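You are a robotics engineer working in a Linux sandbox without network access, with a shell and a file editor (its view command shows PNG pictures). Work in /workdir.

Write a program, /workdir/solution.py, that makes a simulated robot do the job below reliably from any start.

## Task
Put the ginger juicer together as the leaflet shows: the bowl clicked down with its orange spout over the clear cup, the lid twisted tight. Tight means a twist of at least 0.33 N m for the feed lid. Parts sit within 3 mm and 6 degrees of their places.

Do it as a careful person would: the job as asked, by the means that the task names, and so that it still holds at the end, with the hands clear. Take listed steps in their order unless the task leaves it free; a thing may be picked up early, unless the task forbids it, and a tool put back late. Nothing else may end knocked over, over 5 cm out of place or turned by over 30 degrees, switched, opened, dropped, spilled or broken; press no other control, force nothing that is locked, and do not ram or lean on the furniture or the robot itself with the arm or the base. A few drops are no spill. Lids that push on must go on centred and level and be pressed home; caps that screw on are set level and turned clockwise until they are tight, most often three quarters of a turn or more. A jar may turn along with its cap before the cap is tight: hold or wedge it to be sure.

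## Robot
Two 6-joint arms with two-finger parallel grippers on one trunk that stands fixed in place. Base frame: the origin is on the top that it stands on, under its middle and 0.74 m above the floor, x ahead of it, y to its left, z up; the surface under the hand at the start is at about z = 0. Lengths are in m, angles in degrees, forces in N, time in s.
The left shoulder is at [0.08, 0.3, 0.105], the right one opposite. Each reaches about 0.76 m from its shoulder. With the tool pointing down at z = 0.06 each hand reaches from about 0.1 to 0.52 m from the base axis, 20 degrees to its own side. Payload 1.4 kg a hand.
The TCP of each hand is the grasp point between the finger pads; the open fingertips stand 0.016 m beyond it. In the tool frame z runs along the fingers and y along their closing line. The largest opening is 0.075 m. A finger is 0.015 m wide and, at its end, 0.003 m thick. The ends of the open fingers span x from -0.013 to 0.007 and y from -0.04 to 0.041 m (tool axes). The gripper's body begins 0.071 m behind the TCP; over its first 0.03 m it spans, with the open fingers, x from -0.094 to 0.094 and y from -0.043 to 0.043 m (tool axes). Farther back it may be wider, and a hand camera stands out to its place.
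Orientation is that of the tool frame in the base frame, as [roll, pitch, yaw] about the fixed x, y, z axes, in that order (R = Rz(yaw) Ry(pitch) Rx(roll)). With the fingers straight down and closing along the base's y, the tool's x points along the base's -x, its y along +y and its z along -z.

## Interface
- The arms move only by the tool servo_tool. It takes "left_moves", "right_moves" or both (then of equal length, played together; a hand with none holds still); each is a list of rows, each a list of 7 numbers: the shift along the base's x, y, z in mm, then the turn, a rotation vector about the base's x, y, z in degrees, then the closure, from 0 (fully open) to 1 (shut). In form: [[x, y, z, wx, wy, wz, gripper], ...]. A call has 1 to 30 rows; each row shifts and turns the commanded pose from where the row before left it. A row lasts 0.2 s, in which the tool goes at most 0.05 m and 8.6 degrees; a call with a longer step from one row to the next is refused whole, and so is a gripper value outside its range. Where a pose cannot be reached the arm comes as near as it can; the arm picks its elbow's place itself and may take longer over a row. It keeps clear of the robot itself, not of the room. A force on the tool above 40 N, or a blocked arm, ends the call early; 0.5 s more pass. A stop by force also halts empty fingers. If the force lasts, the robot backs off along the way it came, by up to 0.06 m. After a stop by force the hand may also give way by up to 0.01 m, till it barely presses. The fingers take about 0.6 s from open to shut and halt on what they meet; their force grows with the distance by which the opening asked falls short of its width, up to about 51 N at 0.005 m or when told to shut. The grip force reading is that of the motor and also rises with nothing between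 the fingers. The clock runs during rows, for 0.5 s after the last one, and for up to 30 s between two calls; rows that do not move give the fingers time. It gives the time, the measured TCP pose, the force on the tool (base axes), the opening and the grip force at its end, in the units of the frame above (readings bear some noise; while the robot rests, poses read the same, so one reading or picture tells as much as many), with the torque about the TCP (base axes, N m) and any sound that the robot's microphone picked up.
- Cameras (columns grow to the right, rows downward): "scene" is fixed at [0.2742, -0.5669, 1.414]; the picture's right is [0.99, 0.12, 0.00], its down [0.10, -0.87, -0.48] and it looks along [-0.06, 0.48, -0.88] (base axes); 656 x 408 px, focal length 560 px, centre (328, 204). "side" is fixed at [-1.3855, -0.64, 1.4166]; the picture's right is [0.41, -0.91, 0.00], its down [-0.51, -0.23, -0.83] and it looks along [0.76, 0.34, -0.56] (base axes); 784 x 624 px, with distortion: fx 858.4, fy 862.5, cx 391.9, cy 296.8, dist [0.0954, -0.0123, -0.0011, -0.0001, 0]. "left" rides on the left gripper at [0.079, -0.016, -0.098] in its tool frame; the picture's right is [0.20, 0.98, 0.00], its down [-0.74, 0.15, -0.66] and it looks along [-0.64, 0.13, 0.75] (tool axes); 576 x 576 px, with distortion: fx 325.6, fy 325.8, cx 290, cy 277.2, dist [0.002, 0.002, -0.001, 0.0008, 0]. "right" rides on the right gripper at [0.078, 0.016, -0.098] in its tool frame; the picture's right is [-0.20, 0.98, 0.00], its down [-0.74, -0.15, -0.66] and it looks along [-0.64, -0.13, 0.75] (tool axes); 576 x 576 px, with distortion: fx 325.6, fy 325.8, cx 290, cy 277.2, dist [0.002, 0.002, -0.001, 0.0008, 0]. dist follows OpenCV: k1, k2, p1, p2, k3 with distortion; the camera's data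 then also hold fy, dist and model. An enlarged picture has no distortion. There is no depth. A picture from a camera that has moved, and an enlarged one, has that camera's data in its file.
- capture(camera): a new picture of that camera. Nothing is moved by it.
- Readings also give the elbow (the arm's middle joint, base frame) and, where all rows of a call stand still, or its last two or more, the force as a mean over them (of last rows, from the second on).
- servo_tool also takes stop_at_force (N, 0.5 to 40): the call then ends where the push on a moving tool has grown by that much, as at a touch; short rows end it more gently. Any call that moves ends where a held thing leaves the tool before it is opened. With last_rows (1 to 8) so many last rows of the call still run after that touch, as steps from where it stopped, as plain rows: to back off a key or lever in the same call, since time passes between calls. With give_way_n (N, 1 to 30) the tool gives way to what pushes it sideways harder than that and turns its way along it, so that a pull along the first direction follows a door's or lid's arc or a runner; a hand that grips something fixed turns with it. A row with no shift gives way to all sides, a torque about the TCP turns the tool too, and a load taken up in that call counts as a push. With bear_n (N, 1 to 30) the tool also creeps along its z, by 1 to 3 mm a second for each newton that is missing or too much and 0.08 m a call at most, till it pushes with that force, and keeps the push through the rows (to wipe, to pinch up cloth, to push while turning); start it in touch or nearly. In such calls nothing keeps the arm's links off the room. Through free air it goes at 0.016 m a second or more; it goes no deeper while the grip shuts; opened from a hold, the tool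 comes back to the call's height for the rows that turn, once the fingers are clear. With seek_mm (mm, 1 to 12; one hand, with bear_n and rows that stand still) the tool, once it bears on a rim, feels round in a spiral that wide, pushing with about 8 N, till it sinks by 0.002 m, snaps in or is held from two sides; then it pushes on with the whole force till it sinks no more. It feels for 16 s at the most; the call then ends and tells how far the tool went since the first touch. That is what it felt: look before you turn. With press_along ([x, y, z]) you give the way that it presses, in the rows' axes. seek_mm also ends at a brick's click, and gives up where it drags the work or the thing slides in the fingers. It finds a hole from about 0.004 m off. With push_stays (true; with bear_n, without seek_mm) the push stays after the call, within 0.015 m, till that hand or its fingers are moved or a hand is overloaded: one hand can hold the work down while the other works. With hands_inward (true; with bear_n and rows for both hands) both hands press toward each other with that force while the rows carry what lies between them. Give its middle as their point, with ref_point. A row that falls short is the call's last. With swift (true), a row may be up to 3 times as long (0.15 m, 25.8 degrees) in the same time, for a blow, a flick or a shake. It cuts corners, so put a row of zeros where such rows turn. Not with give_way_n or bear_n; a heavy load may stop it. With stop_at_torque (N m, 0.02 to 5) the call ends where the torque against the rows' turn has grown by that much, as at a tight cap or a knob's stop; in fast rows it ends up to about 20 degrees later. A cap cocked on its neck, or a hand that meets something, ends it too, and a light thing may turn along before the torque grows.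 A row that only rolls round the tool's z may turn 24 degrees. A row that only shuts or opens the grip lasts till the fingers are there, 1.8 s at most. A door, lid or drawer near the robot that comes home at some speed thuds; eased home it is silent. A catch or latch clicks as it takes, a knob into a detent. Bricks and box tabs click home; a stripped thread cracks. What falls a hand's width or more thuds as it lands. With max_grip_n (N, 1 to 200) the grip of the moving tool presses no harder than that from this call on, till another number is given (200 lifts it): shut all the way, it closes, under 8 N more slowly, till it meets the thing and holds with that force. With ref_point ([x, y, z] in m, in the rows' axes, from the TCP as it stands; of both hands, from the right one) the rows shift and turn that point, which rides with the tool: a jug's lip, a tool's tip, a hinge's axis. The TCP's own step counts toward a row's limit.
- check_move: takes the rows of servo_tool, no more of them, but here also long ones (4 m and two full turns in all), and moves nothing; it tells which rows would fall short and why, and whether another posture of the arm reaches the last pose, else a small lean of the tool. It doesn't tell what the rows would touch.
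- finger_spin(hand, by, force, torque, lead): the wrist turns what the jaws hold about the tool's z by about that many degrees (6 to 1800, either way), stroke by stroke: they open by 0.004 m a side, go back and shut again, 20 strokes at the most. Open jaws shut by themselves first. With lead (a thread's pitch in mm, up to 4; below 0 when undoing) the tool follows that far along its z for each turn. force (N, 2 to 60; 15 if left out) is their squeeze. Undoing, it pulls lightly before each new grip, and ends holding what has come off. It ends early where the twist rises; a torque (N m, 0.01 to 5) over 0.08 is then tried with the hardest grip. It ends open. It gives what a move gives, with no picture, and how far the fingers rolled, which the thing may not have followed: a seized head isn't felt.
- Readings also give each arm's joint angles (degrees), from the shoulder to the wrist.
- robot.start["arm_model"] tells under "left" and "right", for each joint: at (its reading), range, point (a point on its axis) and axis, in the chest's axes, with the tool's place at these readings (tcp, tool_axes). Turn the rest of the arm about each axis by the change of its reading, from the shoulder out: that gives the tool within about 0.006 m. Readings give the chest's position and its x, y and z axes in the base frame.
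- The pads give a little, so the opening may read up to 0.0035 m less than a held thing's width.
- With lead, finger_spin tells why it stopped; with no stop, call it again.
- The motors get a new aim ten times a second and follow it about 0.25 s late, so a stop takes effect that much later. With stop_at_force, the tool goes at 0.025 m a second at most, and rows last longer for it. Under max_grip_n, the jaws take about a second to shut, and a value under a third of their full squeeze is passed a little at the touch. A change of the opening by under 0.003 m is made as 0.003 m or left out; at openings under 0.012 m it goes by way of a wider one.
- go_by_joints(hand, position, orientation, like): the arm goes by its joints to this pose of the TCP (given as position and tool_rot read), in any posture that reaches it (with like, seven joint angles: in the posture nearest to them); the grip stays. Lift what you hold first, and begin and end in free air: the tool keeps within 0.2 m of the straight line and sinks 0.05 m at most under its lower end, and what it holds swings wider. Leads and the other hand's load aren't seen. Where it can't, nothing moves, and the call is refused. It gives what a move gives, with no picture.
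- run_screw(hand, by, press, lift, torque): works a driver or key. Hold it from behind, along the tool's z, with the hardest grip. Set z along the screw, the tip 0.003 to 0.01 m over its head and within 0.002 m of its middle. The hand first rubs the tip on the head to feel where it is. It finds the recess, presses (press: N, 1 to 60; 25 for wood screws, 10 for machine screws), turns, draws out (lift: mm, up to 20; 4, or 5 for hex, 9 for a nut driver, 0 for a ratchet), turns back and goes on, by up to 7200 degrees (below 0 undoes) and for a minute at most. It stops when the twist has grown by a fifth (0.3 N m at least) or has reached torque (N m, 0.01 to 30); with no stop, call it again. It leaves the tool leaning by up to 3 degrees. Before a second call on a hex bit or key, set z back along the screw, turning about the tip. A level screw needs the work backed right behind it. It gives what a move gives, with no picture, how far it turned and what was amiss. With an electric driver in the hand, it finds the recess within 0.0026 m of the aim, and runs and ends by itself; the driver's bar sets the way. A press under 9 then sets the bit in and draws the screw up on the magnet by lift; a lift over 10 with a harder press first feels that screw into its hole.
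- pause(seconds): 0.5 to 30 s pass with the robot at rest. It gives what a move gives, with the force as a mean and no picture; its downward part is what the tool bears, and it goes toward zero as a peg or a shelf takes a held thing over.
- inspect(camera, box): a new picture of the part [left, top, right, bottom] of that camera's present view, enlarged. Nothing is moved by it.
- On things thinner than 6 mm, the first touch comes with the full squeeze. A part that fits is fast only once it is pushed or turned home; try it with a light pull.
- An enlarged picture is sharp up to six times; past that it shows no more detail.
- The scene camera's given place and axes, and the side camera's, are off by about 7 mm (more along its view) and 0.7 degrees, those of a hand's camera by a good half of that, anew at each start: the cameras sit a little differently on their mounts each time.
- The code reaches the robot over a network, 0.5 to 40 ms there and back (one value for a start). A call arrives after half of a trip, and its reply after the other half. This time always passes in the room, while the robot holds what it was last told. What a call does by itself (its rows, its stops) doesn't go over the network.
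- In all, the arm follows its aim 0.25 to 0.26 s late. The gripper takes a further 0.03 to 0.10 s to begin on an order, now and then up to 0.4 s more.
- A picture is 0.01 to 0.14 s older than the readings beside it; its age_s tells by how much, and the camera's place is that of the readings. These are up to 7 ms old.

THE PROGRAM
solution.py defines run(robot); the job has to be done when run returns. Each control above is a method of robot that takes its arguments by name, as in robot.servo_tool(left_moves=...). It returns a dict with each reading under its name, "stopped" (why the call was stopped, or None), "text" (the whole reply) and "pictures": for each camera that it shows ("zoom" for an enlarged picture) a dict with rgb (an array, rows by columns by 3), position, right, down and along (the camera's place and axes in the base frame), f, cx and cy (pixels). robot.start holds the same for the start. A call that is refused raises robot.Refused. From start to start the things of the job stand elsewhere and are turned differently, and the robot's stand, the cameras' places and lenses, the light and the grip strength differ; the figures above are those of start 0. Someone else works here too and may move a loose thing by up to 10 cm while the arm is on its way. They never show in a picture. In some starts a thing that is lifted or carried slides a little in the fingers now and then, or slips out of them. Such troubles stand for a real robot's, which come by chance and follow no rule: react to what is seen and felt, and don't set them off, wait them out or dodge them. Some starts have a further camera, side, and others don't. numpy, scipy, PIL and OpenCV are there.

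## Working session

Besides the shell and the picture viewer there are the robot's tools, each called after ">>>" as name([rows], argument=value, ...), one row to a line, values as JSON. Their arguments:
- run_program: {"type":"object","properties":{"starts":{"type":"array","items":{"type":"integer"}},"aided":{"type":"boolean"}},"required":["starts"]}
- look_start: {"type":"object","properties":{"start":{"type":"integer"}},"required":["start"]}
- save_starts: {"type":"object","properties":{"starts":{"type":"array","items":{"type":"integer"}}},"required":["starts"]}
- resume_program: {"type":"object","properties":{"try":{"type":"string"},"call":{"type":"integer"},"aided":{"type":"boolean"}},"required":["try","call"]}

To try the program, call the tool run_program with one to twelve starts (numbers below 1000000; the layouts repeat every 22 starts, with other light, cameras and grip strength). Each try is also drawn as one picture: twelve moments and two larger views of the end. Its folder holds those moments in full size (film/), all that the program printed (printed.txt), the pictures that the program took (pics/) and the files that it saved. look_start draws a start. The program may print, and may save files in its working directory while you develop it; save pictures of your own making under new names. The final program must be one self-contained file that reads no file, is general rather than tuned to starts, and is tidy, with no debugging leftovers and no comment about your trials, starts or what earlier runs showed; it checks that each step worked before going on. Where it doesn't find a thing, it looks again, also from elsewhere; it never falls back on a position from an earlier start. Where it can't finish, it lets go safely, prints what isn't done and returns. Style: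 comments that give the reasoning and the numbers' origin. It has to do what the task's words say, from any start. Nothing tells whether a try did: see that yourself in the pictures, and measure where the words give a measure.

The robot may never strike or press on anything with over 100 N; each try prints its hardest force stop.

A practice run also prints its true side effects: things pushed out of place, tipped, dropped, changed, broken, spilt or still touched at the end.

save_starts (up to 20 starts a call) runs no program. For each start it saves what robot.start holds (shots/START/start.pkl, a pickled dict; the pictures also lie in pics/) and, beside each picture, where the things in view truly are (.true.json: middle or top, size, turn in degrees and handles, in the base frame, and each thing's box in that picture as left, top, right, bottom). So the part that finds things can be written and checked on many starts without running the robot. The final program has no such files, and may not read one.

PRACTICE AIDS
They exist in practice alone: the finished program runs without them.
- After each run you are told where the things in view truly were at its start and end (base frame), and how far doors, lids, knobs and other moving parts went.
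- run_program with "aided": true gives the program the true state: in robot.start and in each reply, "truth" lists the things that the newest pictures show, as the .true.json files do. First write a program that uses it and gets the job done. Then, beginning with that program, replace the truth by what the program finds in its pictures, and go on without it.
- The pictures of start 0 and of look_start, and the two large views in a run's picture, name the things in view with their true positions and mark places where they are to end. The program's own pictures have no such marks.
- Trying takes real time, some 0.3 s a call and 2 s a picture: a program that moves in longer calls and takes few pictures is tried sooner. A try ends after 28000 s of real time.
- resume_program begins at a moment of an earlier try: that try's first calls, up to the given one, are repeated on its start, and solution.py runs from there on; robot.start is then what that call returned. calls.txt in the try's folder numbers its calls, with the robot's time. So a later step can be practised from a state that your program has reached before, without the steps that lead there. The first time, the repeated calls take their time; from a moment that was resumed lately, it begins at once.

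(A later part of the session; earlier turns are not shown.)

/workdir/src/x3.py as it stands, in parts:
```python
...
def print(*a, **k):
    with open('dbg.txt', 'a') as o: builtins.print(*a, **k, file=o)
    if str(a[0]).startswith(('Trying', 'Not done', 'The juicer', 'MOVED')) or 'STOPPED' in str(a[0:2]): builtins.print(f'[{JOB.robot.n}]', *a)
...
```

>>> run_program(starts=[2001,3107,4219,5333,6450,7561])

```text
start 2001: the program ran to its end; ended at 1144 s after 543 calls; force stops 0; side effects: none; picture: runs/051_start2001/film.png
truly, at the start (base frame, m): pulp cup middle [0.459, -0.097, 0.04], turned -97.0 degrees; juice cup middle [0.246, -0.289, 0.04], turned 62.0 degrees; wiper cage middle [0.257, 0.208, 0.035], turned -169.0 degrees; cone strainer middle [0.189, -0.393, 0.04], turned -88.0 degrees; juicer auger middle [0.463, -0.189, 0.041], turned 89.0 degrees; juicer pusher middle [0.138, -0.046, 0.042], turned -124.0 degrees; juicer bowl middle [0.41, 0.186, 0.033], turned -91.0 degrees; feed lid middle [0.553, -0.402, 0.05], turned 5.0 degrees; juicer base middle [0.33, -0.055, 0.076], turned -90.0 degrees; juicer leaflet middle [0.619, -0.055, 0.133], turned -90.0 degrees; drip pan middle [0.281, -0.596, 0.015], turned -65.0 degrees; cross bar middle [0.44, -0.62, 0.012], turned -87.0 degrees; walnut tray middle [0.22, 0.6, 0.014], turned -90.0 degrees
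truly, at the end (base frame, m): pulp cup middle [0.331, 0.054, 0.052], turned -89.0 degrees; juice cup middle [0.329, -0.163, 0.052], turned 162.0 degrees; wiper cage middle [0.329, -0.054, 0.155], turned 152.0 degrees; cone strainer middle [0.33, -0.054, 0.16], turned 24.0 degrees; juicer auger middle [0.33, -0.055, 0.165], turned 88.0 degrees; juicer pusher middle [0.33, -0.055, 0.258], turned -104.0 degrees; juicer bowl middle [0.33, -0.054, 0.148], turned -91.0 degrees; feed lid middle [0.33, -0.055, 0.221], turned -54.0 degrees; drip pan middle [0.281, -0.596, 0.015], turned -65.0 degrees; walnut tray middle [0.22, 0.6, 0.014], turned -90.0 degrees; cross bar middle [0.44, -0.62, 0.012], turned -87.0 degrees; honey press frame middle [0.33, -0.805, 0.08], turned -90.0 degrees; spindle rest middle [0.462, -0.835, 0.02], turned -90.0 degrees; honey press leaflet middle [0.619, -0.805, 0.133], turned -90.0 degrees
The juicer is put together.

start 3107: the program ran to its end; ended at 1094 s after 512 calls; force stops 0; side effects: none; picture: runs/051_start3107/film.png
truly, at the start (base frame, m): pulp cup middle [0.157, -0.205, 0.04], turned 40.0 degrees; juice cup middle [0.136, -0.051, 0.04], turned -126.0 degrees; wiper cage middle [0.126, 0.155, 0.035], turned 133.0 degrees; cone strainer middle [0.209, -0.314, 0.04], turned -83.0 degrees; juicer auger middle [0.463, -0.031, 0.041], turned 9.0 degrees; juicer pusher middle [0.127, 0.036, 0.042], turned -6.0 degrees; juicer bowl middle [0.388, 0.182, 0.033], turned -87.0 degrees; feed lid middle [0.409, -0.356, 0.05], turned 129.0 degrees; juicer base middle [0.33, -0.055, 0.076], turned -90.0 degrees; juicer leaflet middle [0.619, -0.055, 0.133], turned -90.0 degrees; drip pan middle [0.281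, -0.596, 0.015], turned -65.0 degrees; cross bar middle [0.44, -0.62, 0.012], turned -87.0 degrees; walnut tray middle [0.22, 0.6, 0.014], turned -90.0 degrees
truly, at the end (base frame, m): pulp cup middle [0.33, 0.053, 0.052], turned 58.0 degrees; juice cup middle [0.329, -0.163, 0.052], turned -128.0 degrees; wiper cage middle [0.329, -0.054, 0.155], turned 71.0 degrees; cone strainer middle [0.33, -0.054, 0.16], turned -4.0 degrees; juicer pusher middle [0.33, -0.054, 0.258], turned 51.0 degrees; juicer bowl middle [0.33, -0.054, 0.148], turned -90.0 degrees; feed lid middle [0.33, -0.055, 0.221], turned 68.0 degrees; drip pan middle [0.281, -0.596, 0.015], turned -65.0 degrees; walnut tray middle [0.22, 0.6, 0.014], turned -90.0 degrees; cross bar middle [0.44, -0.62, 0.012], turned -87.0 degrees; honey press frame middle [0.33, -0.805, 0.08], turned -90.0 degrees; spindle rest middle [0.462, -0.835, 0.02], turned -90.0 degrees; honey press leaflet middle [0.619, -0.805, 0.133], turned -90.0 degrees
The juicer is put together.

start 4219: the program ran to its end; ended at 1201 s after 588 calls; force stops 0; side effects: none; picture: runs/051_start4219/film.png
truly, at the start (base frame, m): pulp cup middle [0.094, 0.102, 0.04], turned 38.0 degrees; juice cup middle [0.158, 0.332, 0.04], turned 106.0 degrees; wiper cage middle [0.168, 0.458, 0.035], turned -33.0 degrees; cone strainer middle [0.132, -0.072, 0.04], turned 134.0 degrees; juicer auger middle [0.461, 0.021, 0.041], turned -94.0 degrees; juicer pusher middle [0.448, 0.133, 0.042], turned 91.0 degrees; juicer bowl middle [0.431, 0.457, 0.033], turned -174.0 degrees; feed lid middle [0.488, -0.159, 0.05], turned 154.0 degrees; juicer base middle [0.33, 0.145, 0.076], turned -90.0 degrees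; cross bar middle [0.44, -0.42, 0.012], turned -87.0 degrees; drip pan middle [0.281, -0.396, 0.015], turned -65.0 degrees; juicer leaflet middle [0.612, 0.161, 0.133], turned -90.0 degrees; honey press frame middle [0.33, -0.605, 0.08], turned -90.0 degrees; spindle rest middle [0.462, -0.635, 0.02], turned -90.0 degrees; honey press leaflet middle [0.619, -0.605, 0.133], turned -90.0 degrees
truly, at the end (base frame, m): pulp cup middle [0.331, 0.253, 0.052], turned 88.0 degrees; juice cup middle [0.329, 0.036, 0.052], turned -45.0 degrees; wiper cage middle [0.33, 0.144, 0.155], turned -84.0 degrees; cone strainer middle [0.33, 0.144, 0.16], turned -121.0 degrees; juicer auger middle [0.33, 0.145, 0.165], turned -149.0 degrees; juicer pusher middle [0.329, 0.144, 0.258], turned 61.0 degrees; juicer bowl middle [0.33, 0.146, 0.148], turned -91.0 degrees; feed lid middle [0.33, 0.145, 0.221], turned 113.0 degrees; honey press frame middle [0.33, -0.605, 0.08], turned -90.0 degrees; spindle rest middle [0.462, -0.635, 0.02], turned -90.0 degrees; comb basket middle [0.3, -0.81, 0.04], turned -90.0 degrees; walnut tray middle [0.22, 0.8, 0.014], turned -90.0 degrees; drip pan middle [0.281, -0.396, 0.015], turned -65.0 degrees; pressing plate middle [0.43, -0.805, 0.024], turned -90.0 degrees; cross bar middle [0.44, -0.42, 0.012], turned -87.0 degrees; honey press leaflet middle [0.619, -0.605, 0.133], turned -90.0 degrees
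The juicer is put together.

start 5333: the program ran to its end; ended at 1096 s after 523 calls; force stops 0; side effects: none; picture: runs/051_start5333/film.png
truly, at the start (base frame, m): pulp cup middle [0.251, -0.056, 0.04], turned 169.0 degrees; juice cup middle [0.182, 0.133, 0.04], turned -101.0 degrees; wiper cage middle [0.248, 0.421, 0.035], turned 75.0 degrees; cone strainer middle [0.171, -0.17, 0.04], turned -75.0 degrees; juicer auger middle [0.465, 0.084, 0.041], turned 178.0 degrees; juicer pusher middle [0.138, -0.051, 0.042], turned 81.0 degrees; juicer bowl middle [0.424, 0.385, 0.033], turned -80.0 degrees; feed lid middle [0.402, -0.11, 0.05], turned 129.0 degrees; juicer base middle [0.33, 0.145, 0.076], turned -90.0 degrees; cross bar middle [0.44, -0.42, 0.012], turned -87.0 degrees; drip pan middle [0.281, -0.396, 0.015], turned -65.0 degrees; juicer leaflet middle [0.619, 0.145, 0.133], turned -90.0 degrees; honey press frame middle [0.33, -0.605, 0.08], turned -90.0 degrees; spindle rest middle [0.462, -0.635, 0.02], turned -90.0 degrees; honey press leaflet middle [0.619, -0.605, 0.133], turned -90.0 degrees
truly, at the end (base frame, m): pulp cup middle [0.329, 0.252, 0.052], turned 169.0 degrees; juice cup middle [0.329, 0.038, 0.052], turned -112.0 degrees; wiper cage middle [0.33, 0.144, 0.155], turned -26.0 degrees; cone strainer middle [0.33, 0.145, 0.16], turned -11.0 degrees; juicer auger middle [0.329, 0.145, 0.165], turned -149.0 degrees; juicer pusher middle [0.329, 0.146, 0.258], turned 131.0 degrees; juicer bowl middle [0.33, 0.146, 0.148], turned -91.0 degrees; feed lid middle [0.33, 0.145, 0.221], turned 30.0 degrees; honey press frame middle [0.33, -0.605, 0.08], turned -90.0 degrees; spindle rest middle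 [0.462, -0.635, 0.02], turned -90.0 degrees; comb basket middle [0.3, -0.81, 0.04], turned -90.0 degrees; walnut tray middle [0.22, 0.8, 0.014], turned -90.0 degrees; drip pan middle [0.281, -0.396, 0.015], turned -65.0 degrees; cross bar middle [0.44, -0.42, 0.012], turned -87.0 degrees; pressing plate middle [0.43, -0.805, 0.024], turned -90.0 degrees; honey press leaflet middle [0.619, -0.605, 0.133], turned -90.0 degrees
The juicer is put together.

start 6450: the program ran to its end; ended at 1286 s after 604 calls; force stops 0; side effects: none; picture: runs/051_start6450/film.png
truly, at the start (base frame, m): pulp cup middle [0.085, 0.084, 0.04], turned 106.0 degrees; juice cup middle [0.182, 0.33, 0.04], turned 80.0 degrees; wiper cage middle [0.2, 0.452, 0.035], turned 97.0 degrees; cone strainer middle [0.171, -0.132, 0.04], turned 104.0 degrees; juicer auger middle [0.463, 0.098, 0.041], turned 83.0 degrees; juicer pusher middle [0.183, 0.23, 0.042], turned 10.0 degrees; juicer bowl middle [0.429, 0.387, 0.033], turned -81.0 degrees; feed lid middle [0.383, -0.116, 0.05], turned 117.0 degrees; juicer base middle [0.33, 0.145, 0.076], turned -90.0 degrees; cross bar middle [0.44, -0.42, 0.012], turned -87.0 degrees; drip pan middle [0.281, -0.396, 0.015], turned -65.0 degrees; juicer leaflet middle [0.619, 0.145, 0.133], turned -90.0 degrees; honey press frame middle [0.33, -0.605, 0.08], turned -90.0 degrees; spindle rest middle [0.462, -0.635, 0.02], turned -90.0 degrees; honey press leaflet middle [0.619, -0.605, 0.133], turned -90.0 degrees
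truly, at the end (base frame, m): pulp cup middle [0.329, 0.252, 0.052], turned 87.0 degrees; juice cup middle [0.329, 0.036, 0.052], turned -69.0 degrees; wiper cage middle [0.331, 0.146, 0.155], turned -23.0 degrees; juicer pusher middle [0.329, 0.144, 0.258], turned -96.0 degrees; juicer bowl middle [0.33, 0.146, 0.148], turned -91.0 degrees; feed lid middle [0.33, 0.145, 0.221], turned -2.0 degrees; honey press frame middle [0.33, -0.605, 0.08], turned -90.0 degrees; spindle rest middle [0.462, -0.635, 0.02], turned -90.0 degrees; comb basket middle [0.3, -0.81, 0.04], turned -90.0 degrees; walnut tray middle [0.22, 0.8, 0.014], turned -90.0 degrees; drip pan middle [0.281, -0.396, 0.015], turned -65.0 degrees; pressing plate middle [0.43, -0.805, 0.024], turned -90.0 degrees; cross bar middle [0.44, -0.42, 0.012], turned -87.0 degrees; honey press leaflet middle [0.619, -0.605, 0.133], turned -90.0 degrees
Trying to set the auger in its place: the auger is no longer where it was.
The juicer is put together.

start 7561: the program ran to its end; ended at 1123 s after 551 calls; force stops 0; side effects: none; picture: runs/051_start7561/film.png
truly, at the start (base frame, m): pulp cup middle [0.074, -0.094, 0.04], turned 36.0 degrees; juice cup middle [0.263, 0.157, 0.04], turned -87.0 degrees; wiper cage middle [0.288, 0.257, 0.035], turned 0.0 degrees; cone strainer middle [0.218, -0.29, 0.04], turned 166.0 degrees; juicer auger middle [0.457, -0.121, 0.041], turned -88.0 degrees; juicer pusher middle [0.193, -0.034, 0.042], turned -81.0 degrees; juicer bowl middle [0.431, 0.187, 0.033], turned -93.0 degrees; feed lid middle [0.498, -0.389, 0.05], turned 126.0 degrees; juicer base middle [0.33, -0.055, 0.076], turned -90.0 degrees; juicer leaflet middle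 [0.619, -0.055, 0.133], turned -90.0 degrees; drip pan middle [0.281, -0.596, 0.015], turned -65.0 degrees; cross bar middle [0.44, -0.62, 0.012], turned -87.0 degrees; walnut tray middle [0.22, 0.6, 0.014], turned -90.0 degrees
truly, at the end (base frame, m): pulp cup middle [0.329, 0.054, 0.052], turned 97.0 degrees; juice cup middle [0.331, -0.162, 0.052], turned -67.0 degrees; wiper cage middle [0.329, -0.055, 0.155], turned -17.0 degrees; cone strainer middle [0.329, -0.055, 0.16], turned -124.0 degrees; juicer auger middle [0.33, -0.055, 0.165], turned -91.0 degrees; juicer pusher middle [0.33, -0.054, 0.258], turned -80.0 degrees; juicer bowl middle [0.33, -0.054, 0.148], turned -91.0 degrees; feed lid middle [0.33, -0.055, 0.221], turned 67.0 degrees; drip pan middle [0.281, -0.596, 0.015], turned -65.0 degrees; walnut tray middle [0.22, 0.6, 0.014], turned -90.0 degrees; cross bar middle [0.44, -0.62, 0.012], turned -87.0 degrees; honey press frame middle [0.33, -0.805, 0.08], turned -90.0 degrees; spindle rest middle [0.462, -0.835, 0.02], turned -90.0 degrees; honey press leaflet middle [0.619, -0.805, 0.133], turned -90.0 degrees
The juicer is put together.
```

>>> run_program(starts=[1100,1101,1102,1103,1104,1117])

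```text
start 1100: the program ran to its end; ended at 1190 s after 555 calls; force stops 0; side effects: none; picture: runs/052_start1100/film.png
truly, at the start (base frame, m): pulp cup middle [0.168, -0.106, 0.04], turned -41.0 degrees; juice cup middle [0.204, 0.24, 0.04], turned -98.0 degrees; wiper cage middle [0.204, 0.394, 0.035], turned 160.0 degrees; cone strainer middle [0.285, -0.097, 0.04], turned -77.0 degrees; juicer auger middle [0.467, 0.026, 0.041], turned -99.0 degrees; juicer pusher middle [0.103, 0.055, 0.042], turned 109.0 degrees; juicer bowl middle [0.432, 0.357, 0.033], turned -88.0 degrees; feed lid middle [0.489, -0.185, 0.05], turned 1.0 degrees; cross bar middle [0.44, -0.42, 0.012], turned -87.0 degrees; juicer base middle [0.33, 0.145, 0.076], turned -90.0 degrees; drip pan middle [0.281, -0.396, 0.015], turned -65.0 degrees; juicer leaflet middle [0.619, 0.145, 0.133], turned -90.0 degrees; honey press frame middle [0.33, -0.605, 0.08], turned -90.0 degrees; spindle rest middle [0.462, -0.635, 0.02], turned -90.0 degrees; honey press leaflet middle [0.619, -0.605, 0.133], turned -90.0 degrees
truly, at the end (base frame, m): pulp cup middle [0.33, 0.253, 0.052], turned -66.0 degrees; juice cup middle [0.329, 0.037, 0.052], turned -69.0 degrees; wiper cage middle [0.331, 0.144, 0.155], turned 51.0 degrees; cone strainer middle [0.329, 0.145, 0.16], turned -21.0 degrees; juicer auger middle [0.33, 0.145, 0.165], turned -150.0 degrees; juicer pusher middle [0.33, 0.146, 0.258], turned -162.0 degrees; juicer bowl middle [0.33, 0.146, 0.148], turned -91.0 degrees; feed lid middle [0.33, 0.145, 0.221], turned -40.0 degrees; honey press frame middle [0.33, -0.605, 0.08], turned -90.0 degrees; spindle rest middle [0.462, -0.635, 0.02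], turned -90.0 degrees; comb basket middle [0.3, -0.81, 0.04], turned -90.0 degrees; drip pan middle [0.281, -0.396, 0.015], turned -65.0 degrees; walnut tray middle [0.22, 0.8, 0.014], turned -90.0 degrees; cross bar middle [0.44, -0.42, 0.012], turned -87.0 degrees; pressing plate middle [0.43, -0.805, 0.024], turned -90.0 degrees; honey press leaflet middle [0.619, -0.605, 0.133], turned -90.0 degrees
Trying to set the pulp cup in its place: the pulp cup is no longer where it was.
The juicer is put together.

start 1101: the program ran to its end; ended at 1169 s after 554 calls; force stops 0; side effects: none; picture: runs/052_start1101/film.png
truly, at the start (base frame, m): pulp cup middle [0.109, -0.119, 0.04], turned -80.0 degrees; juice cup middle [0.183, 0.138, 0.04], turned 43.0 degrees; wiper cage middle [0.248, 0.252, 0.035], turned -176.0 degrees; cone strainer middle [0.207, -0.286, 0.04], turned -125.0 degrees; juicer auger middle [0.461, -0.077, 0.041], turned -171.0 degrees; juicer pusher middle [0.123, -0.023, 0.042], turned -128.0 degrees; juicer bowl middle [0.482, 0.246, 0.033], turned 171.0 degrees; feed lid middle [0.525, -0.374, 0.05], turned 64.0 degrees; juicer base middle [0.33, -0.055, 0.076], turned -90.0 degrees; juicer leaflet middle [0.619, -0.055, 0.133], turned -90.0 degrees; drip pan middle [0.281, -0.596, 0.015], turned -65.0 degrees; cross bar middle [0.44, -0.62, 0.012], turned -87.0 degrees; walnut tray middle [0.22, 0.6, 0.014], turned -90.0 degrees
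truly, at the end (base frame, m): pulp cup middle [0.33, 0.053, 0.052], turned -49.0 degrees; juice cup middle [0.33, -0.162, 0.052], turned 28.0 degrees; wiper cage middle [0.329, -0.055, 0.155], turned -174.0 degrees; cone strainer middle [0.33, -0.055, 0.16], turned -118.0 degrees; juicer auger middle [0.33, -0.055, 0.165], turned 153.0 degrees; juicer pusher middle [0.33, -0.055, 0.258], turned -87.0 degrees; juicer bowl middle [0.33, -0.054, 0.148], turned -91.0 degrees; feed lid middle [0.33, -0.055, 0.221], turned 15.0 degrees; drip pan middle [0.281, -0.596, 0.015], turned -65.0 degrees; walnut tray middle [0.22, 0.6, 0.014], turned -90.0 degrees; cross bar middle [0.44, -0.62, 0.012], turned -87.0 degrees; honey press frame middle [0.33, -0.805, 0.08], turned -90.0 degrees; spindle rest middle [0.462, -0.835, 0.02], turned -90.0 degrees; honey press leaflet middle [0.619, -0.805, 0.133], turned -90.0 degrees
The juicer is put together.

start 1102: the program ran to its end; ended at 1073 s after 516 calls; force stops 0; side effects: none; picture: runs/052_start1102/film.png
truly, at the start (base frame, m): pulp cup middle [0.467, 0.186, 0.04], turned -79.0 degrees; juice cup middle [0.109, 0.019, 0.04], turned -98.0 degrees; wiper cage middle [0.189, 0.4, 0.035], turned -12.0 degrees; cone strainer middle [0.287, -0.089, 0.04], turned -36.0 degrees; juicer auger middle [0.47, 0.069, 0.041], turned -97.0 degrees; juicer pusher middle [0.159, 0.172, 0.042], turned 131.0 degrees; juicer bowl middle [0.431, 0.363, 0.033], turned -89.0 degrees; feed lid middle [0.516, -0.192, 0.05], turned 31.0 degrees; juicer base middle [0.33, 0.145, 0.076], turned -90.0 degrees; cross bar middle [0.44, -0.42, 0.012], turned -87.0 degrees; drip pan middle [0.281, -0.396,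 0.015], turned -65.0 degrees; juicer leaflet middle [0.619, 0.145, 0.133], turned -90.0 degrees; honey press frame middle [0.33, -0.605, 0.08], turned -90.0 degrees; spindle rest middle [0.462, -0.635, 0.02], turned -90.0 degrees; honey press leaflet middle [0.619, -0.605, 0.133], turned -90.0 degrees
truly, at the end (base frame, m): pulp cup middle [0.329, 0.253, 0.052], turned -79.0 degrees; juice cup middle [0.329, 0.037, 0.052], turned -152.0 degrees; wiper cage middle [0.33, 0.145, 0.155], turned -106.0 degrees; cone strainer middle [0.33, 0.146, 0.16], turned -23.0 degrees; juicer auger middle [0.33, 0.146, 0.165], turned -30.0 degrees; juicer pusher middle [0.33, 0.145, 0.258], turned 121.0 degrees; juicer bowl middle [0.33, 0.146, 0.148], turned -91.0 degrees; feed lid middle [0.33, 0.145, 0.221], turned -8.0 degrees; honey press frame middle [0.33, -0.605, 0.08], turned -90.0 degrees; spindle rest middle [0.462, -0.635, 0.02], turned -90.0 degrees; comb basket middle [0.3, -0.81, 0.04], turned -90.0 degrees; drip pan middle [0.281, -0.396, 0.015], turned -65.0 degrees; cross bar middle [0.44, -0.42, 0.012], turned -87.0 degrees; walnut tray middle [0.22, 0.8, 0.014], turned -90.0 degrees; pressing plate middle [0.43, -0.805, 0.024], turned -90.0 degrees; honey press leaflet middle [0.619, -0.605, 0.133], turned -90.0 degrees
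The juicer is put together.

start 1103: the program ran to its end; ended at 1177 s after 555 calls; force stops 0; side effects: none; picture: runs/052_start1103/film.png
truly, at the start (base frame, m): pulp cup middle [0.102, -0.172, 0.04], turned -23.0 degrees; juice cup middle [0.161, 0.034, 0.04], turned -139.0 degrees; wiper cage middle [0.253, 0.343, 0.035], turned 155.0 degrees; cone strainer middle [0.27, -0.205, 0.04], turned -90.0 degrees; juicer auger middle [0.464, -0.098, 0.041], turned -85.0 degrees; juicer pusher middle [0.155, 0.16, 0.042], turned -96.0 degrees; juicer bowl middle [0.418, 0.3, 0.033], turned -82.0 degrees; feed lid middle [0.419, -0.233, 0.05], turned -67.0 degrees; drip pan middle [0.281, -0.496, 0.015], turned -65.0 degrees; cross bar middle [0.44, -0.52, 0.012], turned -87.0 degrees; juicer base middle [0.33, 0.045, 0.076], turned -90.0 degrees; juicer leaflet middle [0.619, 0.045, 0.133], turned -90.0 degrees; honey press frame middle [0.33, -0.705, 0.08], turned -90.0 degrees
truly, at the end (base frame, m): pulp cup middle [0.329, 0.153, 0.052], turned 17.0 degrees; juice cup middle [0.33, -0.063, 0.052], turned -170.0 degrees; wiper cage middle [0.331, 0.045, 0.155], turned 146.0 degrees; cone strainer middle [0.329, 0.045, 0.16], turned -80.0 degrees; juicer auger middle [0.33, 0.045, 0.165], turned -88.0 degrees; juicer pusher middle [0.329, 0.046, 0.258], turned -155.0 degrees; juicer bowl middle [0.33, 0.046, 0.148], turned -91.0 degrees; feed lid middle [0.33, 0.045, 0.221], turned -117.0 degrees; honey press frame middle [0.33, -0.705, 0.08], turned -90.0 degrees; drip pan middle [0.281, -0.496, 0.015], turned -65.0 degrees; walnut tray middle [0.22, 0.7, 0.014], turned -90.0 degrees; cross bar middle [0.44, -0.52,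 0.012], turned -87.0 degrees; spindle rest middle [0.462, -0.735, 0.02], turned -90.0 degrees; honey press leaflet middle [0.619, -0.705, 0.133], turned -90.0 degrees; comb basket middle [0.3, -0.91, 0.04], turned -90.0 degrees; pressing plate middle [0.43, -0.905, 0.024], turned -90.0 degrees
Trying to set the cage in its place: the cage is no longer where it was.
The juicer is put together.

start 1104: the program ran to its end; ended at 1252 s after 596 calls; force stops 0; side effects: none; picture: runs/052_start1104/film.png
truly, at the start (base frame, m): pulp cup middle [0.085, 0.084, 0.04], turned 106.0 degrees; wiper cage middle [0.2, 0.452, 0.035], turned 97.0 degrees; cone strainer middle [0.171, -0.132, 0.04], turned 104.0 degrees; juicer auger middle [0.463, 0.098, 0.041], turned 83.0 degrees; juicer pusher middle [0.183, 0.23, 0.042], turned 10.0 degrees; juicer bowl middle [0.429, 0.387, 0.033], turned -81.0 degrees; feed lid middle [0.383, -0.116, 0.05], turned 117.0 degrees; juicer base middle [0.33, 0.145, 0.076], turned -90.0 degrees; cross bar middle [0.44, -0.42, 0.012], turned -87.0 degrees; drip pan middle [0.281, -0.396, 0.015], turned -65.0 degrees; juicer leaflet middle [0.619, 0.145, 0.133], turned -90.0 degrees; honey press frame middle [0.33, -0.605, 0.08], turned -90.0 degrees; spindle rest middle [0.462, -0.635, 0.02], turned -90.0 degrees; honey press leaflet middle [0.619, -0.605, 0.133], turned -90.0 degrees
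truly, at the end (base frame, m): pulp cup middle [0.331, 0.253, 0.052], turned 97.0 degrees; juice cup middle [0.33, 0.038, 0.052], turned -49.0 degrees; wiper cage middle [0.33, 0.145, 0.155], turned 62.0 degrees; cone strainer middle [0.329, 0.144, 0.16], turned 162.0 degrees; juicer pusher middle [0.329, 0.144, 0.258], turned -108.0 degrees; juicer bowl middle [0.33, 0.146, 0.148], turned -90.0 degrees; feed lid middle [0.33, 0.145, 0.221], turned 0.0 degrees; honey press frame middle [0.33, -0.605, 0.08], turned -90.0 degrees; spindle rest middle [0.462, -0.635, 0.02], turned -90.0 degrees; comb basket middle [0.3, -0.81, 0.04], turned -90.0 degrees; walnut tray middle [0.22, 0.8, 0.014], turned -90.0 degrees; pressing plate middle [0.43, -0.805, 0.024], turned -90.0 degrees; drip pan middle [0.281, -0.396, 0.015], turned -65.0 degrees; cross bar middle [0.44, -0.42, 0.012], turned -87.0 degrees; honey press leaflet middle [0.619, -0.605, 0.133], turned -90.0 degrees
The juicer is put together.

start 1117: the program ran to its end; ended at 1431 s after 725 calls; force stops 0; side effects: none; picture: runs/052_start1117/film.png
truly, at the start (base frame, m): pulp cup middle [0.094, 0.102, 0.04], turned 38.0 degrees; juice cup middle [0.158, 0.332, 0.04], turned 106.0 degrees; wiper cage middle [0.168, 0.458, 0.035], turned -33.0 degrees; cone strainer middle [0.132, -0.072, 0.04], turned 134.0 degrees; juicer auger middle [0.461, 0.021, 0.041], turned -94.0 degrees; juicer pusher middle [0.448, 0.133, 0.042], turned 91.0 degrees; juicer bowl middle [0.431, 0.457, 0.033], turned -174.0 degrees; feed lid middle [0.488, -0.159, 0.05], turned 154.0 degrees; juicer base middle [0.33, 0.145, 0.076], turned -90.0 degrees; cross bar middle [0.44, -0.42, 0.012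], turned -87.0 degrees; drip pan middle [0.281, -0.396, 0.015], turned -65.0 degrees; juicer leaflet middle [0.612, 0.161, 0.133], turned -90.0 degrees; honey press frame middle [0.33, -0.605, 0.08], turned -90.0 degrees; spindle rest middle [0.462, -0.635, 0.02], turned -90.0 degrees; honey press leaflet middle [0.619, -0.605, 0.133], turned -90.0 degrees
truly, at the end (base frame, m): pulp cup middle [0.329, 0.252, 0.052], turned 9.0 degrees; juice cup middle [0.329, 0.037, 0.052], turned -35.0 degrees; wiper cage middle [0.329, 0.144, 0.155], turned -86.0 degrees; cone strainer middle [0.33, 0.146, 0.16], turned -146.0 degrees; juicer auger middle [0.33, 0.145, 0.165], turned -151.0 degrees; juicer pusher middle [0.329, 0.145, 0.258], turned 61.0 degrees; juicer bowl middle [0.33, 0.146, 0.148], turned -90.0 degrees; feed lid middle [0.33, 0.145, 0.221], turned 114.0 degrees; honey press frame middle [0.33, -0.605, 0.08], turned -90.0 degrees; spindle rest middle [0.462, -0.635, 0.02], turned -90.0 degrees; comb basket middle [0.3, -0.81, 0.04], turned -90.0 degrees; drip pan middle [0.281, -0.396, 0.015], turned -65.0 degrees; walnut tray middle [0.22, 0.8, 0.014], turned -90.0 degrees; cross bar middle [0.44, -0.42, 0.012], turned -87.0 degrees; pressing plate middle [0.43, -0.805, 0.024], turned -90.0 degrees; honey press leaflet middle [0.619, -0.605, 0.133], turned -90.0 degrees
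Trying to set the pulp cup in its place: the pulp cup does not go in.
The juicer is put together.
```

```bash
cd /workdir/runs; awk '/PLAN pulp cup/{f=1} f{print} /SITS pulp cup/{if(f) exit}' 047_start149/dbg.txt | cut -c1-210; echo; awk '/PLAN pulp cup/{f=1} f{print} /SITS pulp cup/{if(f) exit}' 047_start136/dbg.txt | cut -c1-210; cat /workdir/src/x3.py | head -60
```

```text
PLAN pulp cup left 40 None
  [158] recheck strainer (-196.2,-220.3,-0.7) lean(0.0,0.0) yaw 90.4 sup 0.67/0.8 moved 2.5mm 0.1d  | true[158] (-198,-217,0..80) tilt 0 yaw -136
  [158] recheck pulp cup (-234.8,-44.5,-0.6) lean(0.0,0.0) yaw 90.4 sup 0.65/1.0 moved 2.7mm 0.0d  | true[158] (-236,-43,0..80) tilt 0 yaw 128
  [164] reach pulp cup (-234.8,-44.5,-0.8) lean(-0.6,1.0) yaw 90.4 sup 0.63/0.9 moved 0.8mm 1.1d  | true[164] (-236,-43,0..80) tilt 0 yaw 128
  [169] watch pulp cup (-233.3,-41.4,127.9) lean(-0.1,-0.1) yaw 89.9 sup 0.88/0.7 moved 1.9mm 0.8d  | true[169] (-235,-41,128..209) tilt 0 yaw 128
  [169] watch pulp cup (-234.1,-40.8,128.3) lean(1.0,-0.7) yaw 89.9 sup 0.74/0.7 moved 1.1mm 1.0d  | true[169] (-235,-41,128..209) tilt 0 yaw 128
  [175] watch pulp cup (-0.2,108.9,127.9) lean(0.6,-0.3) yaw 69.9 sup 0.82/0.7 moved 0.1mm 0.2d  | true[175] (0,110,126..208) tilt 1 yaw 108
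  [180] watch pulp cup (-1.2,109.3,31.8) lean(0.5,-0.5) yaw 70.0 sup 0.46/1.1 moved 1.3mm 0.4d base:0.64/1.3 | true[180] (-1,109,31..113) tilt 1 yaw 108
  [185] watch pulp cup (-3.0,108.7,17.6) lean(2.8,-1.7) yaw 70.0 sup 0.31/1.1 moved 2.5mm 3.1d base:0.61/1.4 | true[185] (-1,107,19..99) tilt 1 yaw 108
  [191] watch pulp cup (3.6,105.9,22.5) lean(-2.9,1.6) yaw 69.9 sup 0.47/1.1 moved 3.1mm 3.2d base:0.62/1.3 | true[191] (1,107,20..104) tilt 3 yaw 108
  [191] watch pulp cup (3.6,105.9,22.5) lean(-3.0,1.6) yaw 69.9 sup 0.44/1.1 moved 1.3mm 3.2d base:0.62/1.3 | true[191] (1,107,20..104) tilt 3 yaw 108
  [197] watch pulp cup (-3.3,110.3,16.7) lean(3.3,-1.5) yaw 70.1 sup 0.34/1.1 moved 5.0mm 3.7d base:0.62/1.4 | true[197] (1,108,18..99) tilt 0 yaw 108
  [203] watch pulp cup (2.0,106.4,19.4) lean(0.4,-0.7) yaw 69.9 sup 0.34/1.1 moved 2.2mm 0.7d base:0.62/1.3 | true[203] (2,106,19..103) tilt 3 yaw 108
  [203] watch pulp cup (3.9,105.4,21.3) lean(-3.0,1.6) yaw 70.0 sup 0.46/1.1 moved 2.9mm 3.7d base:0.62/1.3 | true[203] (2,106,19..103) tilt 3 yaw 108
  [209] watch pulp cup (-3.0,109.2,17.4) lean(2.8,-1.4) yaw 70.0 sup 0.30/1.1 moved 3.2mm 3.1d base:0.63/1.4 | true[209] (0,108,18..99) tilt 1 yaw 108
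  [215] watch pulp cup (-1.5,107.2,19.2) lean(0.7,-0.9) yaw 70.0 sup 0.33/1.1 moved 1.1mm 1.1d base:0.61/1.3 | true[215] (0,106,19..102) tilt 3 yaw 108
  [215] watch pulp cup (1.9,105.0,20.9) lean(-2.7,1.4) yaw 70.0 sup 0.45/1.1 moved 1.4mm 3.1d base:0.61/1.3 | true[215] (0,106,19..102) tilt 3 yaw 108
  [221] watch pulp cup (-0.3,107.9,19.7) lean(0.3,0.2) yaw 70.2 sup 0.44/1.1 moved 0.8mm 0.4d base:0.62/1.4 | true[221] (0,108,19..100) tilt 1 yaw 108
GATE pulp cup 6 -0.1
  [229] sits pulp cup (0.6,110.4,12.0) lean(-1.3,-1.6) yaw 70.0 sup 0.42/1.6 moved 2.5mm 2.1d base:0.63/1.2 | true[229] (-1,108,12..92) tilt 0 yaw 108
  [229] sits pulp cup (0.5,110.4,12.0) lean(-1.2,-1.6) yaw 70.1 sup 0.42/1.6 moved 3.0mm 2.3d base:0.63/1.2 | true[229] (-1,108,12..92) tilt 0 yaw 108
SITS pulp cup 1.3206153191927976 -0.08174719171584466 2.0905870636268773 0.421757358579351

PLAN pulp cup left 45 None
  [200] recheck strainer (-157.0,-280.3,-0.9) lean(0.0,0.0) yaw 88.7 sup 0.70/0.7 moved 2.4mm 0.0d  | true[200] (-159,-277,0..80) tilt 0 yaw -166
  [200] recheck pulp cup (-244.4,-61.4,0.1) lean(0.0,0.1) yaw 88.7 sup 0.68/1.0 moved 1.4mm 0.1d  | true[200] (-245,-61,0..80) tilt 0 yaw -164
  [206] reach pulp cup (-244.9,-61.7,0.1) lean(-0.4,0.9) yaw 88.7 sup 0.65/0.9 moved 0.6mm 1.0d  | true[206] (-245,-61,0..80) tilt 0 yaw -164
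  [211] watch pulp cup (-241.7,-62.8,130.9) lean(-0.8,0.5) yaw 88.7 sup 0.91/0.7 moved 2.5mm 0.2d  | true[211] (-244,-63,130..210) tilt 0 yaw -164
  [211] watch pulp cup (-241.8,-62.7,130.6) lean(-0.1,-0.0) yaw 88.8 sup 0.90/0.7 moved 1.1mm 2.0d  | true[211] (-244,-63,130..210) tilt 0 yaw -164
  [219] watch pulp cup (-2.7,106.5,126.7) lean(0.5,-0.6) yaw 70.3 sup 0.81/0.7 moved 0.4mm 0.2d  | true[219] (-3,105,125..207) tilt 1 yaw -180
  [224] watch pulp cup (-3.2,105.2,33.8) lean(-0.1,-0.8) yaw 70.2 sup 0.45/1.0 moved 1.8mm 0.3d base:0.60/1.2 | true[224] (-3,105,33..114) tilt 1 yaw -180
  [229] watch pulp cup (-3.1,108.2,18.5) lean(2.1,-1.6) yaw 70.2 sup 0.36/1.0 moved 2.3mm 2.4d base:0.62/1.3 | true[229] (-1,107,18..100) tilt 1 yaw -180
  [235] watch pulp cup (2.4,107.7,20.6) lean(0.2,-0.8) yaw 70.1 sup 0.38/1.0 moved 1.4mm 0.7d base:0.63/1.3 | true[235] (1,108,20..102) tilt 2 yaw -180
  [241] watch pulp cup (-1.3,108.3,18.9) lean(2.2,-1.1) yaw 69.8 sup 0.32/1.0 moved 2.5mm 2.7d base:0.65/1.2 | true[241] (-1,109,19..102) tilt 2 yaw -180
GATE pulp cup 2 0.9
  [249] sits pulp cup (2.9,108.8,11.5) lean(-1.9,-1.6) yaw 70.0 sup 0.41/1.5 moved 3.0mm 2.5d base:0.63/1.0 | true[249] (0,106,12..92) tilt 0 yaw -179
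  [249] sits pulp cup (2.8,108.5,11.5) lean(-2.0,-1.4) yaw 69.6 sup 0.42/1.5 moved 5.4mm 2.4d base:0.63/1.0 | true[249] (0,106,12..92) tilt 0 yaw -179
SITS pulp cup 1.4262865150278712 -0.5945703090137755 2.4651131581351784 0.4148248710395875
import builtins, traceback
def print(*a, **k):
    with open('dbg.txt', 'a') as o: builtins.print(*a, **k, file=o)
    if str(a[0]).startswith(('Trying', 'Not done', 'The juicer', 'MOVED')) or 'STOPPED' in str(a[0:2]): builtins.print(f'[{JOB.robot.n}]', *a)
_co = Job.carry_out
def carry_out(self, text, step):
    if text in getattr(self, 'did', ()): return True
    r = _co(self, text, step)
    if r and 'clear' not in text: self.did = getattr(self, 'did', ()) + (text,)
    if 'base' in text: pickle.dump(dict(views=[pack(v) for v in self.views], poses=self.poses, arms=[(a.errors, a.mount) for a in JOB.arms], truth=dict(JOB.robot.truth)), open('survey.pkl', 'wb'))
    checkpoint(text + f' cpu {time.process_time():.0f}'); return r
Job.carry_out = carry_out
_run = run
def run(robot):
    global Job
    job, extra = begin(robot, STATE); J = Job
    job.__class__ = J; Job = lambda robot: job
    try: _run(robot)
    except Exception as e:
        print(traceback.format_exc()); builtins.print('CRASH', repr(e))
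    finally: Job = J
```

```bash
cd /workdir/runs/047_start149; ls | head -80 | tr '\n' ' '; python3 -c "
from PIL import Image
import glob
for f in ['fit_0185.jpg','fit_0191.jpg','fit_0197.jpg']:
    print(f, Image.open(f).size)
"; sed -n 1,200p /workdir/src/dev.py
```

```text
calls.txt dbg.txt film film.png fit_0079.jpg fit_0085.jpg fit_0090.jpg fit_0094.jpg fit_0106.jpg fit_0112.jpg fit_0118.jpg fit_0124.jpg fit_0129.jpg fit_0134.jpg fit_0140.jpg fit_0148.jpg fit_0158.jpg fit_0164.jpg fit_0169.jpg fit_0175.jpg fit_0180.jpg fit_0185.jpg fit_0191.jpg fit_0197.jpg fit_0203.jpg fit_0209.jpg fit_0215.jpg fit_0221.jpg fit_0229.jpg fit_0237.jpg fit_0243.jpg fit_0249.jpg fit_0253.jpg fit_0265.jpg fit_0271.jpg fit_0276.jpg fit_0282.jpg fit_0286.jpg fit_0291.jpg fit_0297.jpg fit_0303.jpg fit_0311.jpg fit_0331.jpg fit_0337.jpg fit_0342.jpg fit_0348.jpg fit_0352.jpg fit_0357.jpg fit_0365.jpg fit_0375.jpg fit_0381.jpg fit_0386.jpg fit_0392.jpg fit_0397.jpg fit_0402.jpg fit_0408.jpg fit_0414.jpg fit_0424.jpg fit_0430.jpg fit_0435.jpg fit_0442.jpg fit_0447.jpg fit_0452.jpg fit_0465.jpg fit_0475.jpg fit_0481.jpg fit_0486.jpg fit_0486.pkl fit_0493.jpg fit_0493.pkl fit_0498.jpg fit_0498.pkl fit_0503.jpg fit_0503.pkl fit_0509.jpg fit_0509.pkl fit_0515.jpg fit_0515.pkl fit_0564.jpg fit_0564.pkl fit_0185.jpg (1152, 576)
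fit_0191.jpg (1152, 576)
fit_0197.jpg (1152, 576)


# ======================================= DEV ==========================================
import pickle, time, os, sys
np.set_printoptions(precision=2, suppress=True, linewidth=200)
NAMES={'pulp cup':'pulp cup','juice cup':'juice cup','wiper cage':'cage','cone strainer':'strainer','juicer auger':'auger','juicer pusher':'pusher','juicer bowl':'bowl','feed lid':'lid','juicer base':'base'}
class Spy:
    def __init__(s, robot, n=0): s.robot, s.start, s.n, s.truth, s.last = robot, robot.start, n, {}, None
    def __getattr__(s, k):
        f = getattr(s.robot, k)
        if not callable(f) or k == 'Refused': return f
        def call(**kw):
            if time.process_time() > 1300: raise RuntimeError('dev time limit')
            r = f(**kw); s.n += 1; s.last = r if 'left_position' in r else s.last
            with open('log.txt', 'a') as o:
                o.write(f"--- {s.n} {k} " + ' '.join(f"{a}={len(b) if a.endswith('moves') else b}" for a, b in kw.items()) + ' by ' + '<'.join(sys._getframe(i).f_code.co_name for i in range(1, 5)) + '\n')
                if k not in ('capture', 'inspect'):
                    o.write('\n'.join(l for l in r['text'].splitlines() if not l.startswith(('chest', 'left_elbow', 'right_elbow', 'truth'))) + '\n')
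            for t in r.get('truth') or ():
                nm = NAMES.get(t['name'], t['name']); old = s.truth.get(nm)
                if old and JOB and nm not in s.__dict__.setdefault('handled', set()) | {a.held and a.held.name for a in JOB.arms} and length(np.subtract(old[1]['centre'], t['centre'])) > .004:
                    print(f"MOVED {nm} between {old[0]} and {s.n}: {old[1]['centre']} -> {t['centre']} tilt {t['tilt']} mounted {nm in JOB.mounted}")
                s.truth[nm] = (s.n, t)
                if JOB and nm not in {a.held and a.held.name for a in JOB.arms}: s.__dict__.setdefault('handled', set()).discard(nm)
            if JOB: s.__dict__.setdefault('handled', set()).update(a.held and a.held.name for a in JOB.arms)
            if r.get('stopped'): print(f'  [{s.n}] STOPPED', r['stopped'])
            for line in r['text'].splitlines():
                if any(w in line.lower() for w in ('sound', 'click', 'thud', 'crack', 'heard')): print(f'  [{s.n}] {line}')
            return r
        return call
def dots(im, uv, c=(255, 0, 255), r=6):
    for p in uv: cv2.circle(im, (int(p[0] * 8), int(p[1] * 8)), r, c, -1, cv2.LINE_AA, 3)
def overlay(v, poses, names, step=0.005):
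    im = np.ascontiguousarray(v.image[..., ::-1].clip(0, 255).astype(np.uint8))
    for n, c in zip(names, [(255, 0, 255), (255, 255, 0), (0, 255, 0), (0, 255, 255), (0, 0, 255), (255, 0, 0)] * 3):
        P, *_ = outline(n, poses, v.camera, step); uv = v.project(carry(inverse(v.camera) @ poses[n], P)); dots(im, uv[v.shows(uv)], c)
    return im
JOB = None; KEEP = True
def rel(T):
    """pose relative to base in world-like axes, mm / deg"""
    b = JOB.poses['base']; R = spin(2, heading(b) + np.pi / 2); p = R.T @ (T - b)[:3, 3]; z = R.T @ T[:3, 2]
    return f"({p[0]/MM:.1f},{p[1]/MM:.1f},{p[2]/MM:.1f}) lean({z[0]/DEG:.1f},{z[1]/DEG:.1f}) yaw {wrap(heading(T)-heading(b))/DEG:.1f}"
def true_rel(name):
    tr = JOB.robot.truth
    if name not in tr or 'base' not in tr: return ''
    n, t = tr[name]; b = tr['base'][1]
    return f"| true[{n}] ({(t['centre'][0]-b['centre'][0])/MM:.0f},{(t['centre'][1]-b['centre'][1])/MM:.0f},{t['foot_top_z'][0]/MM:.0f}..{t['foot_top_z'][1]/MM:.0f}) tilt {t['tilt']} yaw {wrap((t['yaw']-b['yaw'])*DEG)/DEG:.0f}"
_fit = fit
def fit(views, poses, loose, anchors=(), **k):
    r = _fit(views, poses, loose, anchors, **k)
    callers = [sys._getframe(i).f_code.co_name for i in (1, 2, 3, 4)]; caller = next(c for c in callers if c not in ('<listcomp>', 'measure', '<genexpr>'))
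    if caller not in ('refined', 'find', 'fits', 'seek') and JOB:
        n = JOB.robot.n
        for name in loose:
            if name not in BULK or (len(loose) > 1 and r.seen[name] < 0.3): continue
            d = untwist(inverse(poses[name]) @ r.poses[name])
            print(f"  [{n}] {caller} {name} {rel(r.poses[name])} sup {r.support[name]:.2f}/{r.seen[name]:.1f} moved {length(d[:3])/MM:.1f}mm {length(d[3:])/DEG:.1f}d",
                  ' '.join(f"{a}:{r.support[a]:.2f}/{r.seen[a]:.1f}" for a in anchors), true_rel(name))
        cv2.imwrite(f'fit_{n:04d}.jpg', np.hstack([overlay(v, r.poses, [*loose, *anchors]) for v in views[-3:]]))
        if KEEP and caller in ('watch', 'sits') and 'lid' in loose:
            pickle.dump(dict(views=[pack(v) for v in views],
                             poses=poses, loose=loose, anchors=anchors, k=k, arms=[(a.errors, a.mount) for a in JOB.arms], result=r.poses, truth=dict(JOB.robot.truth)), open(f'fit_{n:04d}.pkl', 'wb'))
    return r
_find = find
def pack(v): return dict(arm=v.arm.name, q=v.q, image=v.image.astype(np.float16), focal=v.focal, centre=v.centre, distortion=v.distortion, free=np.packbits(v.free))
def find(views, name, known, area, fallen=False):
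    p = _find(views, name, known, area, fallen)
    if p is None or fallen:
        pickle.dump(dict(views=[pack(v) for v in views], poses=known, name=name, area=area, arms=[(a.errors, a.mount) for a in JOB.arms], truth=dict(JOB.robot.truth)), open(f'find_{JOB.robot.n:04d}.pkl', 'wb'))
    print(('MOVED: ' if fallen else '') + f'  [{JOB.robot.n}] find {name} in {len(views)} views:', 'NONE' if p is None else rel(p), true_rel(name))
    return p
_play = Arm.play
def play(self, commands, *a, **k):
    with open('log.txt', 'a') as o: o.write(f"=== play {self.name} from {self.command / DEG} via {len(commands)}: " + ' '.join(str(np.round(c / DEG, 1)) for c in list(commands)[-4:]) + '\n')
    return _play(self, commands, *a, **k)
Arm.play = play
_glide = Arm.glide
def glide(self, postures, *a, **k):
    reply = _glide(self, postures, *a, **k)
    d = (self.tool() - self.tool(postures[-1]))[:3, 3] / MM
    with open('log.txt', 'a') as o: o.write(f"=== MISS {self.name} {self.held and self.held.name} {(self.q - postures[-1]) / DEG} mm {d} lead {self.lead.ravel() / DEG}\n")
    return reply
Arm.glide = glide
def checkpoint(label, **extra):
    j = JOB; n = j.robot.n
    arms = [{k: v for k, v in vars(a).items() if k not in ('robot', 'window', 'held')} for a in j.arms]
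    pickle.dump(dict(n=n, arms=arms, job={k: v for k, v in vars(j).items() if k not in ('robot', 'arms', 'views', 'sightings')}, packed=[pack(v) for v in j.views] if len(j.views) > 10 else [], truth=j.robot.truth, extra=extra), open(f'state_{n}.pkl', 'wb'))
    print(f'== checkpoint {label}: call {n}')
def begin(robot, state=None):
    global JOB
    spy = Spy(robot); extra = {}
    if state:
        spy.start = dict(robot.start)
        if len(spy.start.get('pictures') or {}) < 2 or 'left' not in spy.start['pictures'] or 'right' not in spy.start['pictures']:
            spy.start['pictures'] = pickle.load(open('/workdir/shots/0/start.pkl', 'rb'))['pictures']
        if 'left_position' not in spy.start: spy.start.update({k: v for k, v in robot.pause(seconds=0.5).items() if k != 'pictures'}); spy.n += 1
    JOB = Job(spy)
    if state:
        D = pickle.load(open(state, 'rb')); spy.n += D['n']; spy.truth = D['truth']; vars(JOB).update(D['job']); extra = D['extra']
        for a, d in zip(JOB.arms, D['arms']): vars(a).update(d)
        for d in D.get('packed', ()):
            v = View.__new__(View); v.__dict__.update(d); v.arm = JOB.arms[d['arm'] == 'right']; v.image = d['image'].astype(np.float32)
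            v.free = np.unpackbits(d['free'])[:v.image[..., 0].size].reshape(v.image.shape[:2]); v.fields = {}; JOB.views.append(v)
    return JOB, extra
def force(arm):
    r = JOB.robot.last
    return f"F {np.array(r[arm.name+'_wrist_force'])} M {np.array(r[arm.name+'_moment'])} w {arm.width/MM:.1f} g {r[arm.name+'_finger_force']}"
```

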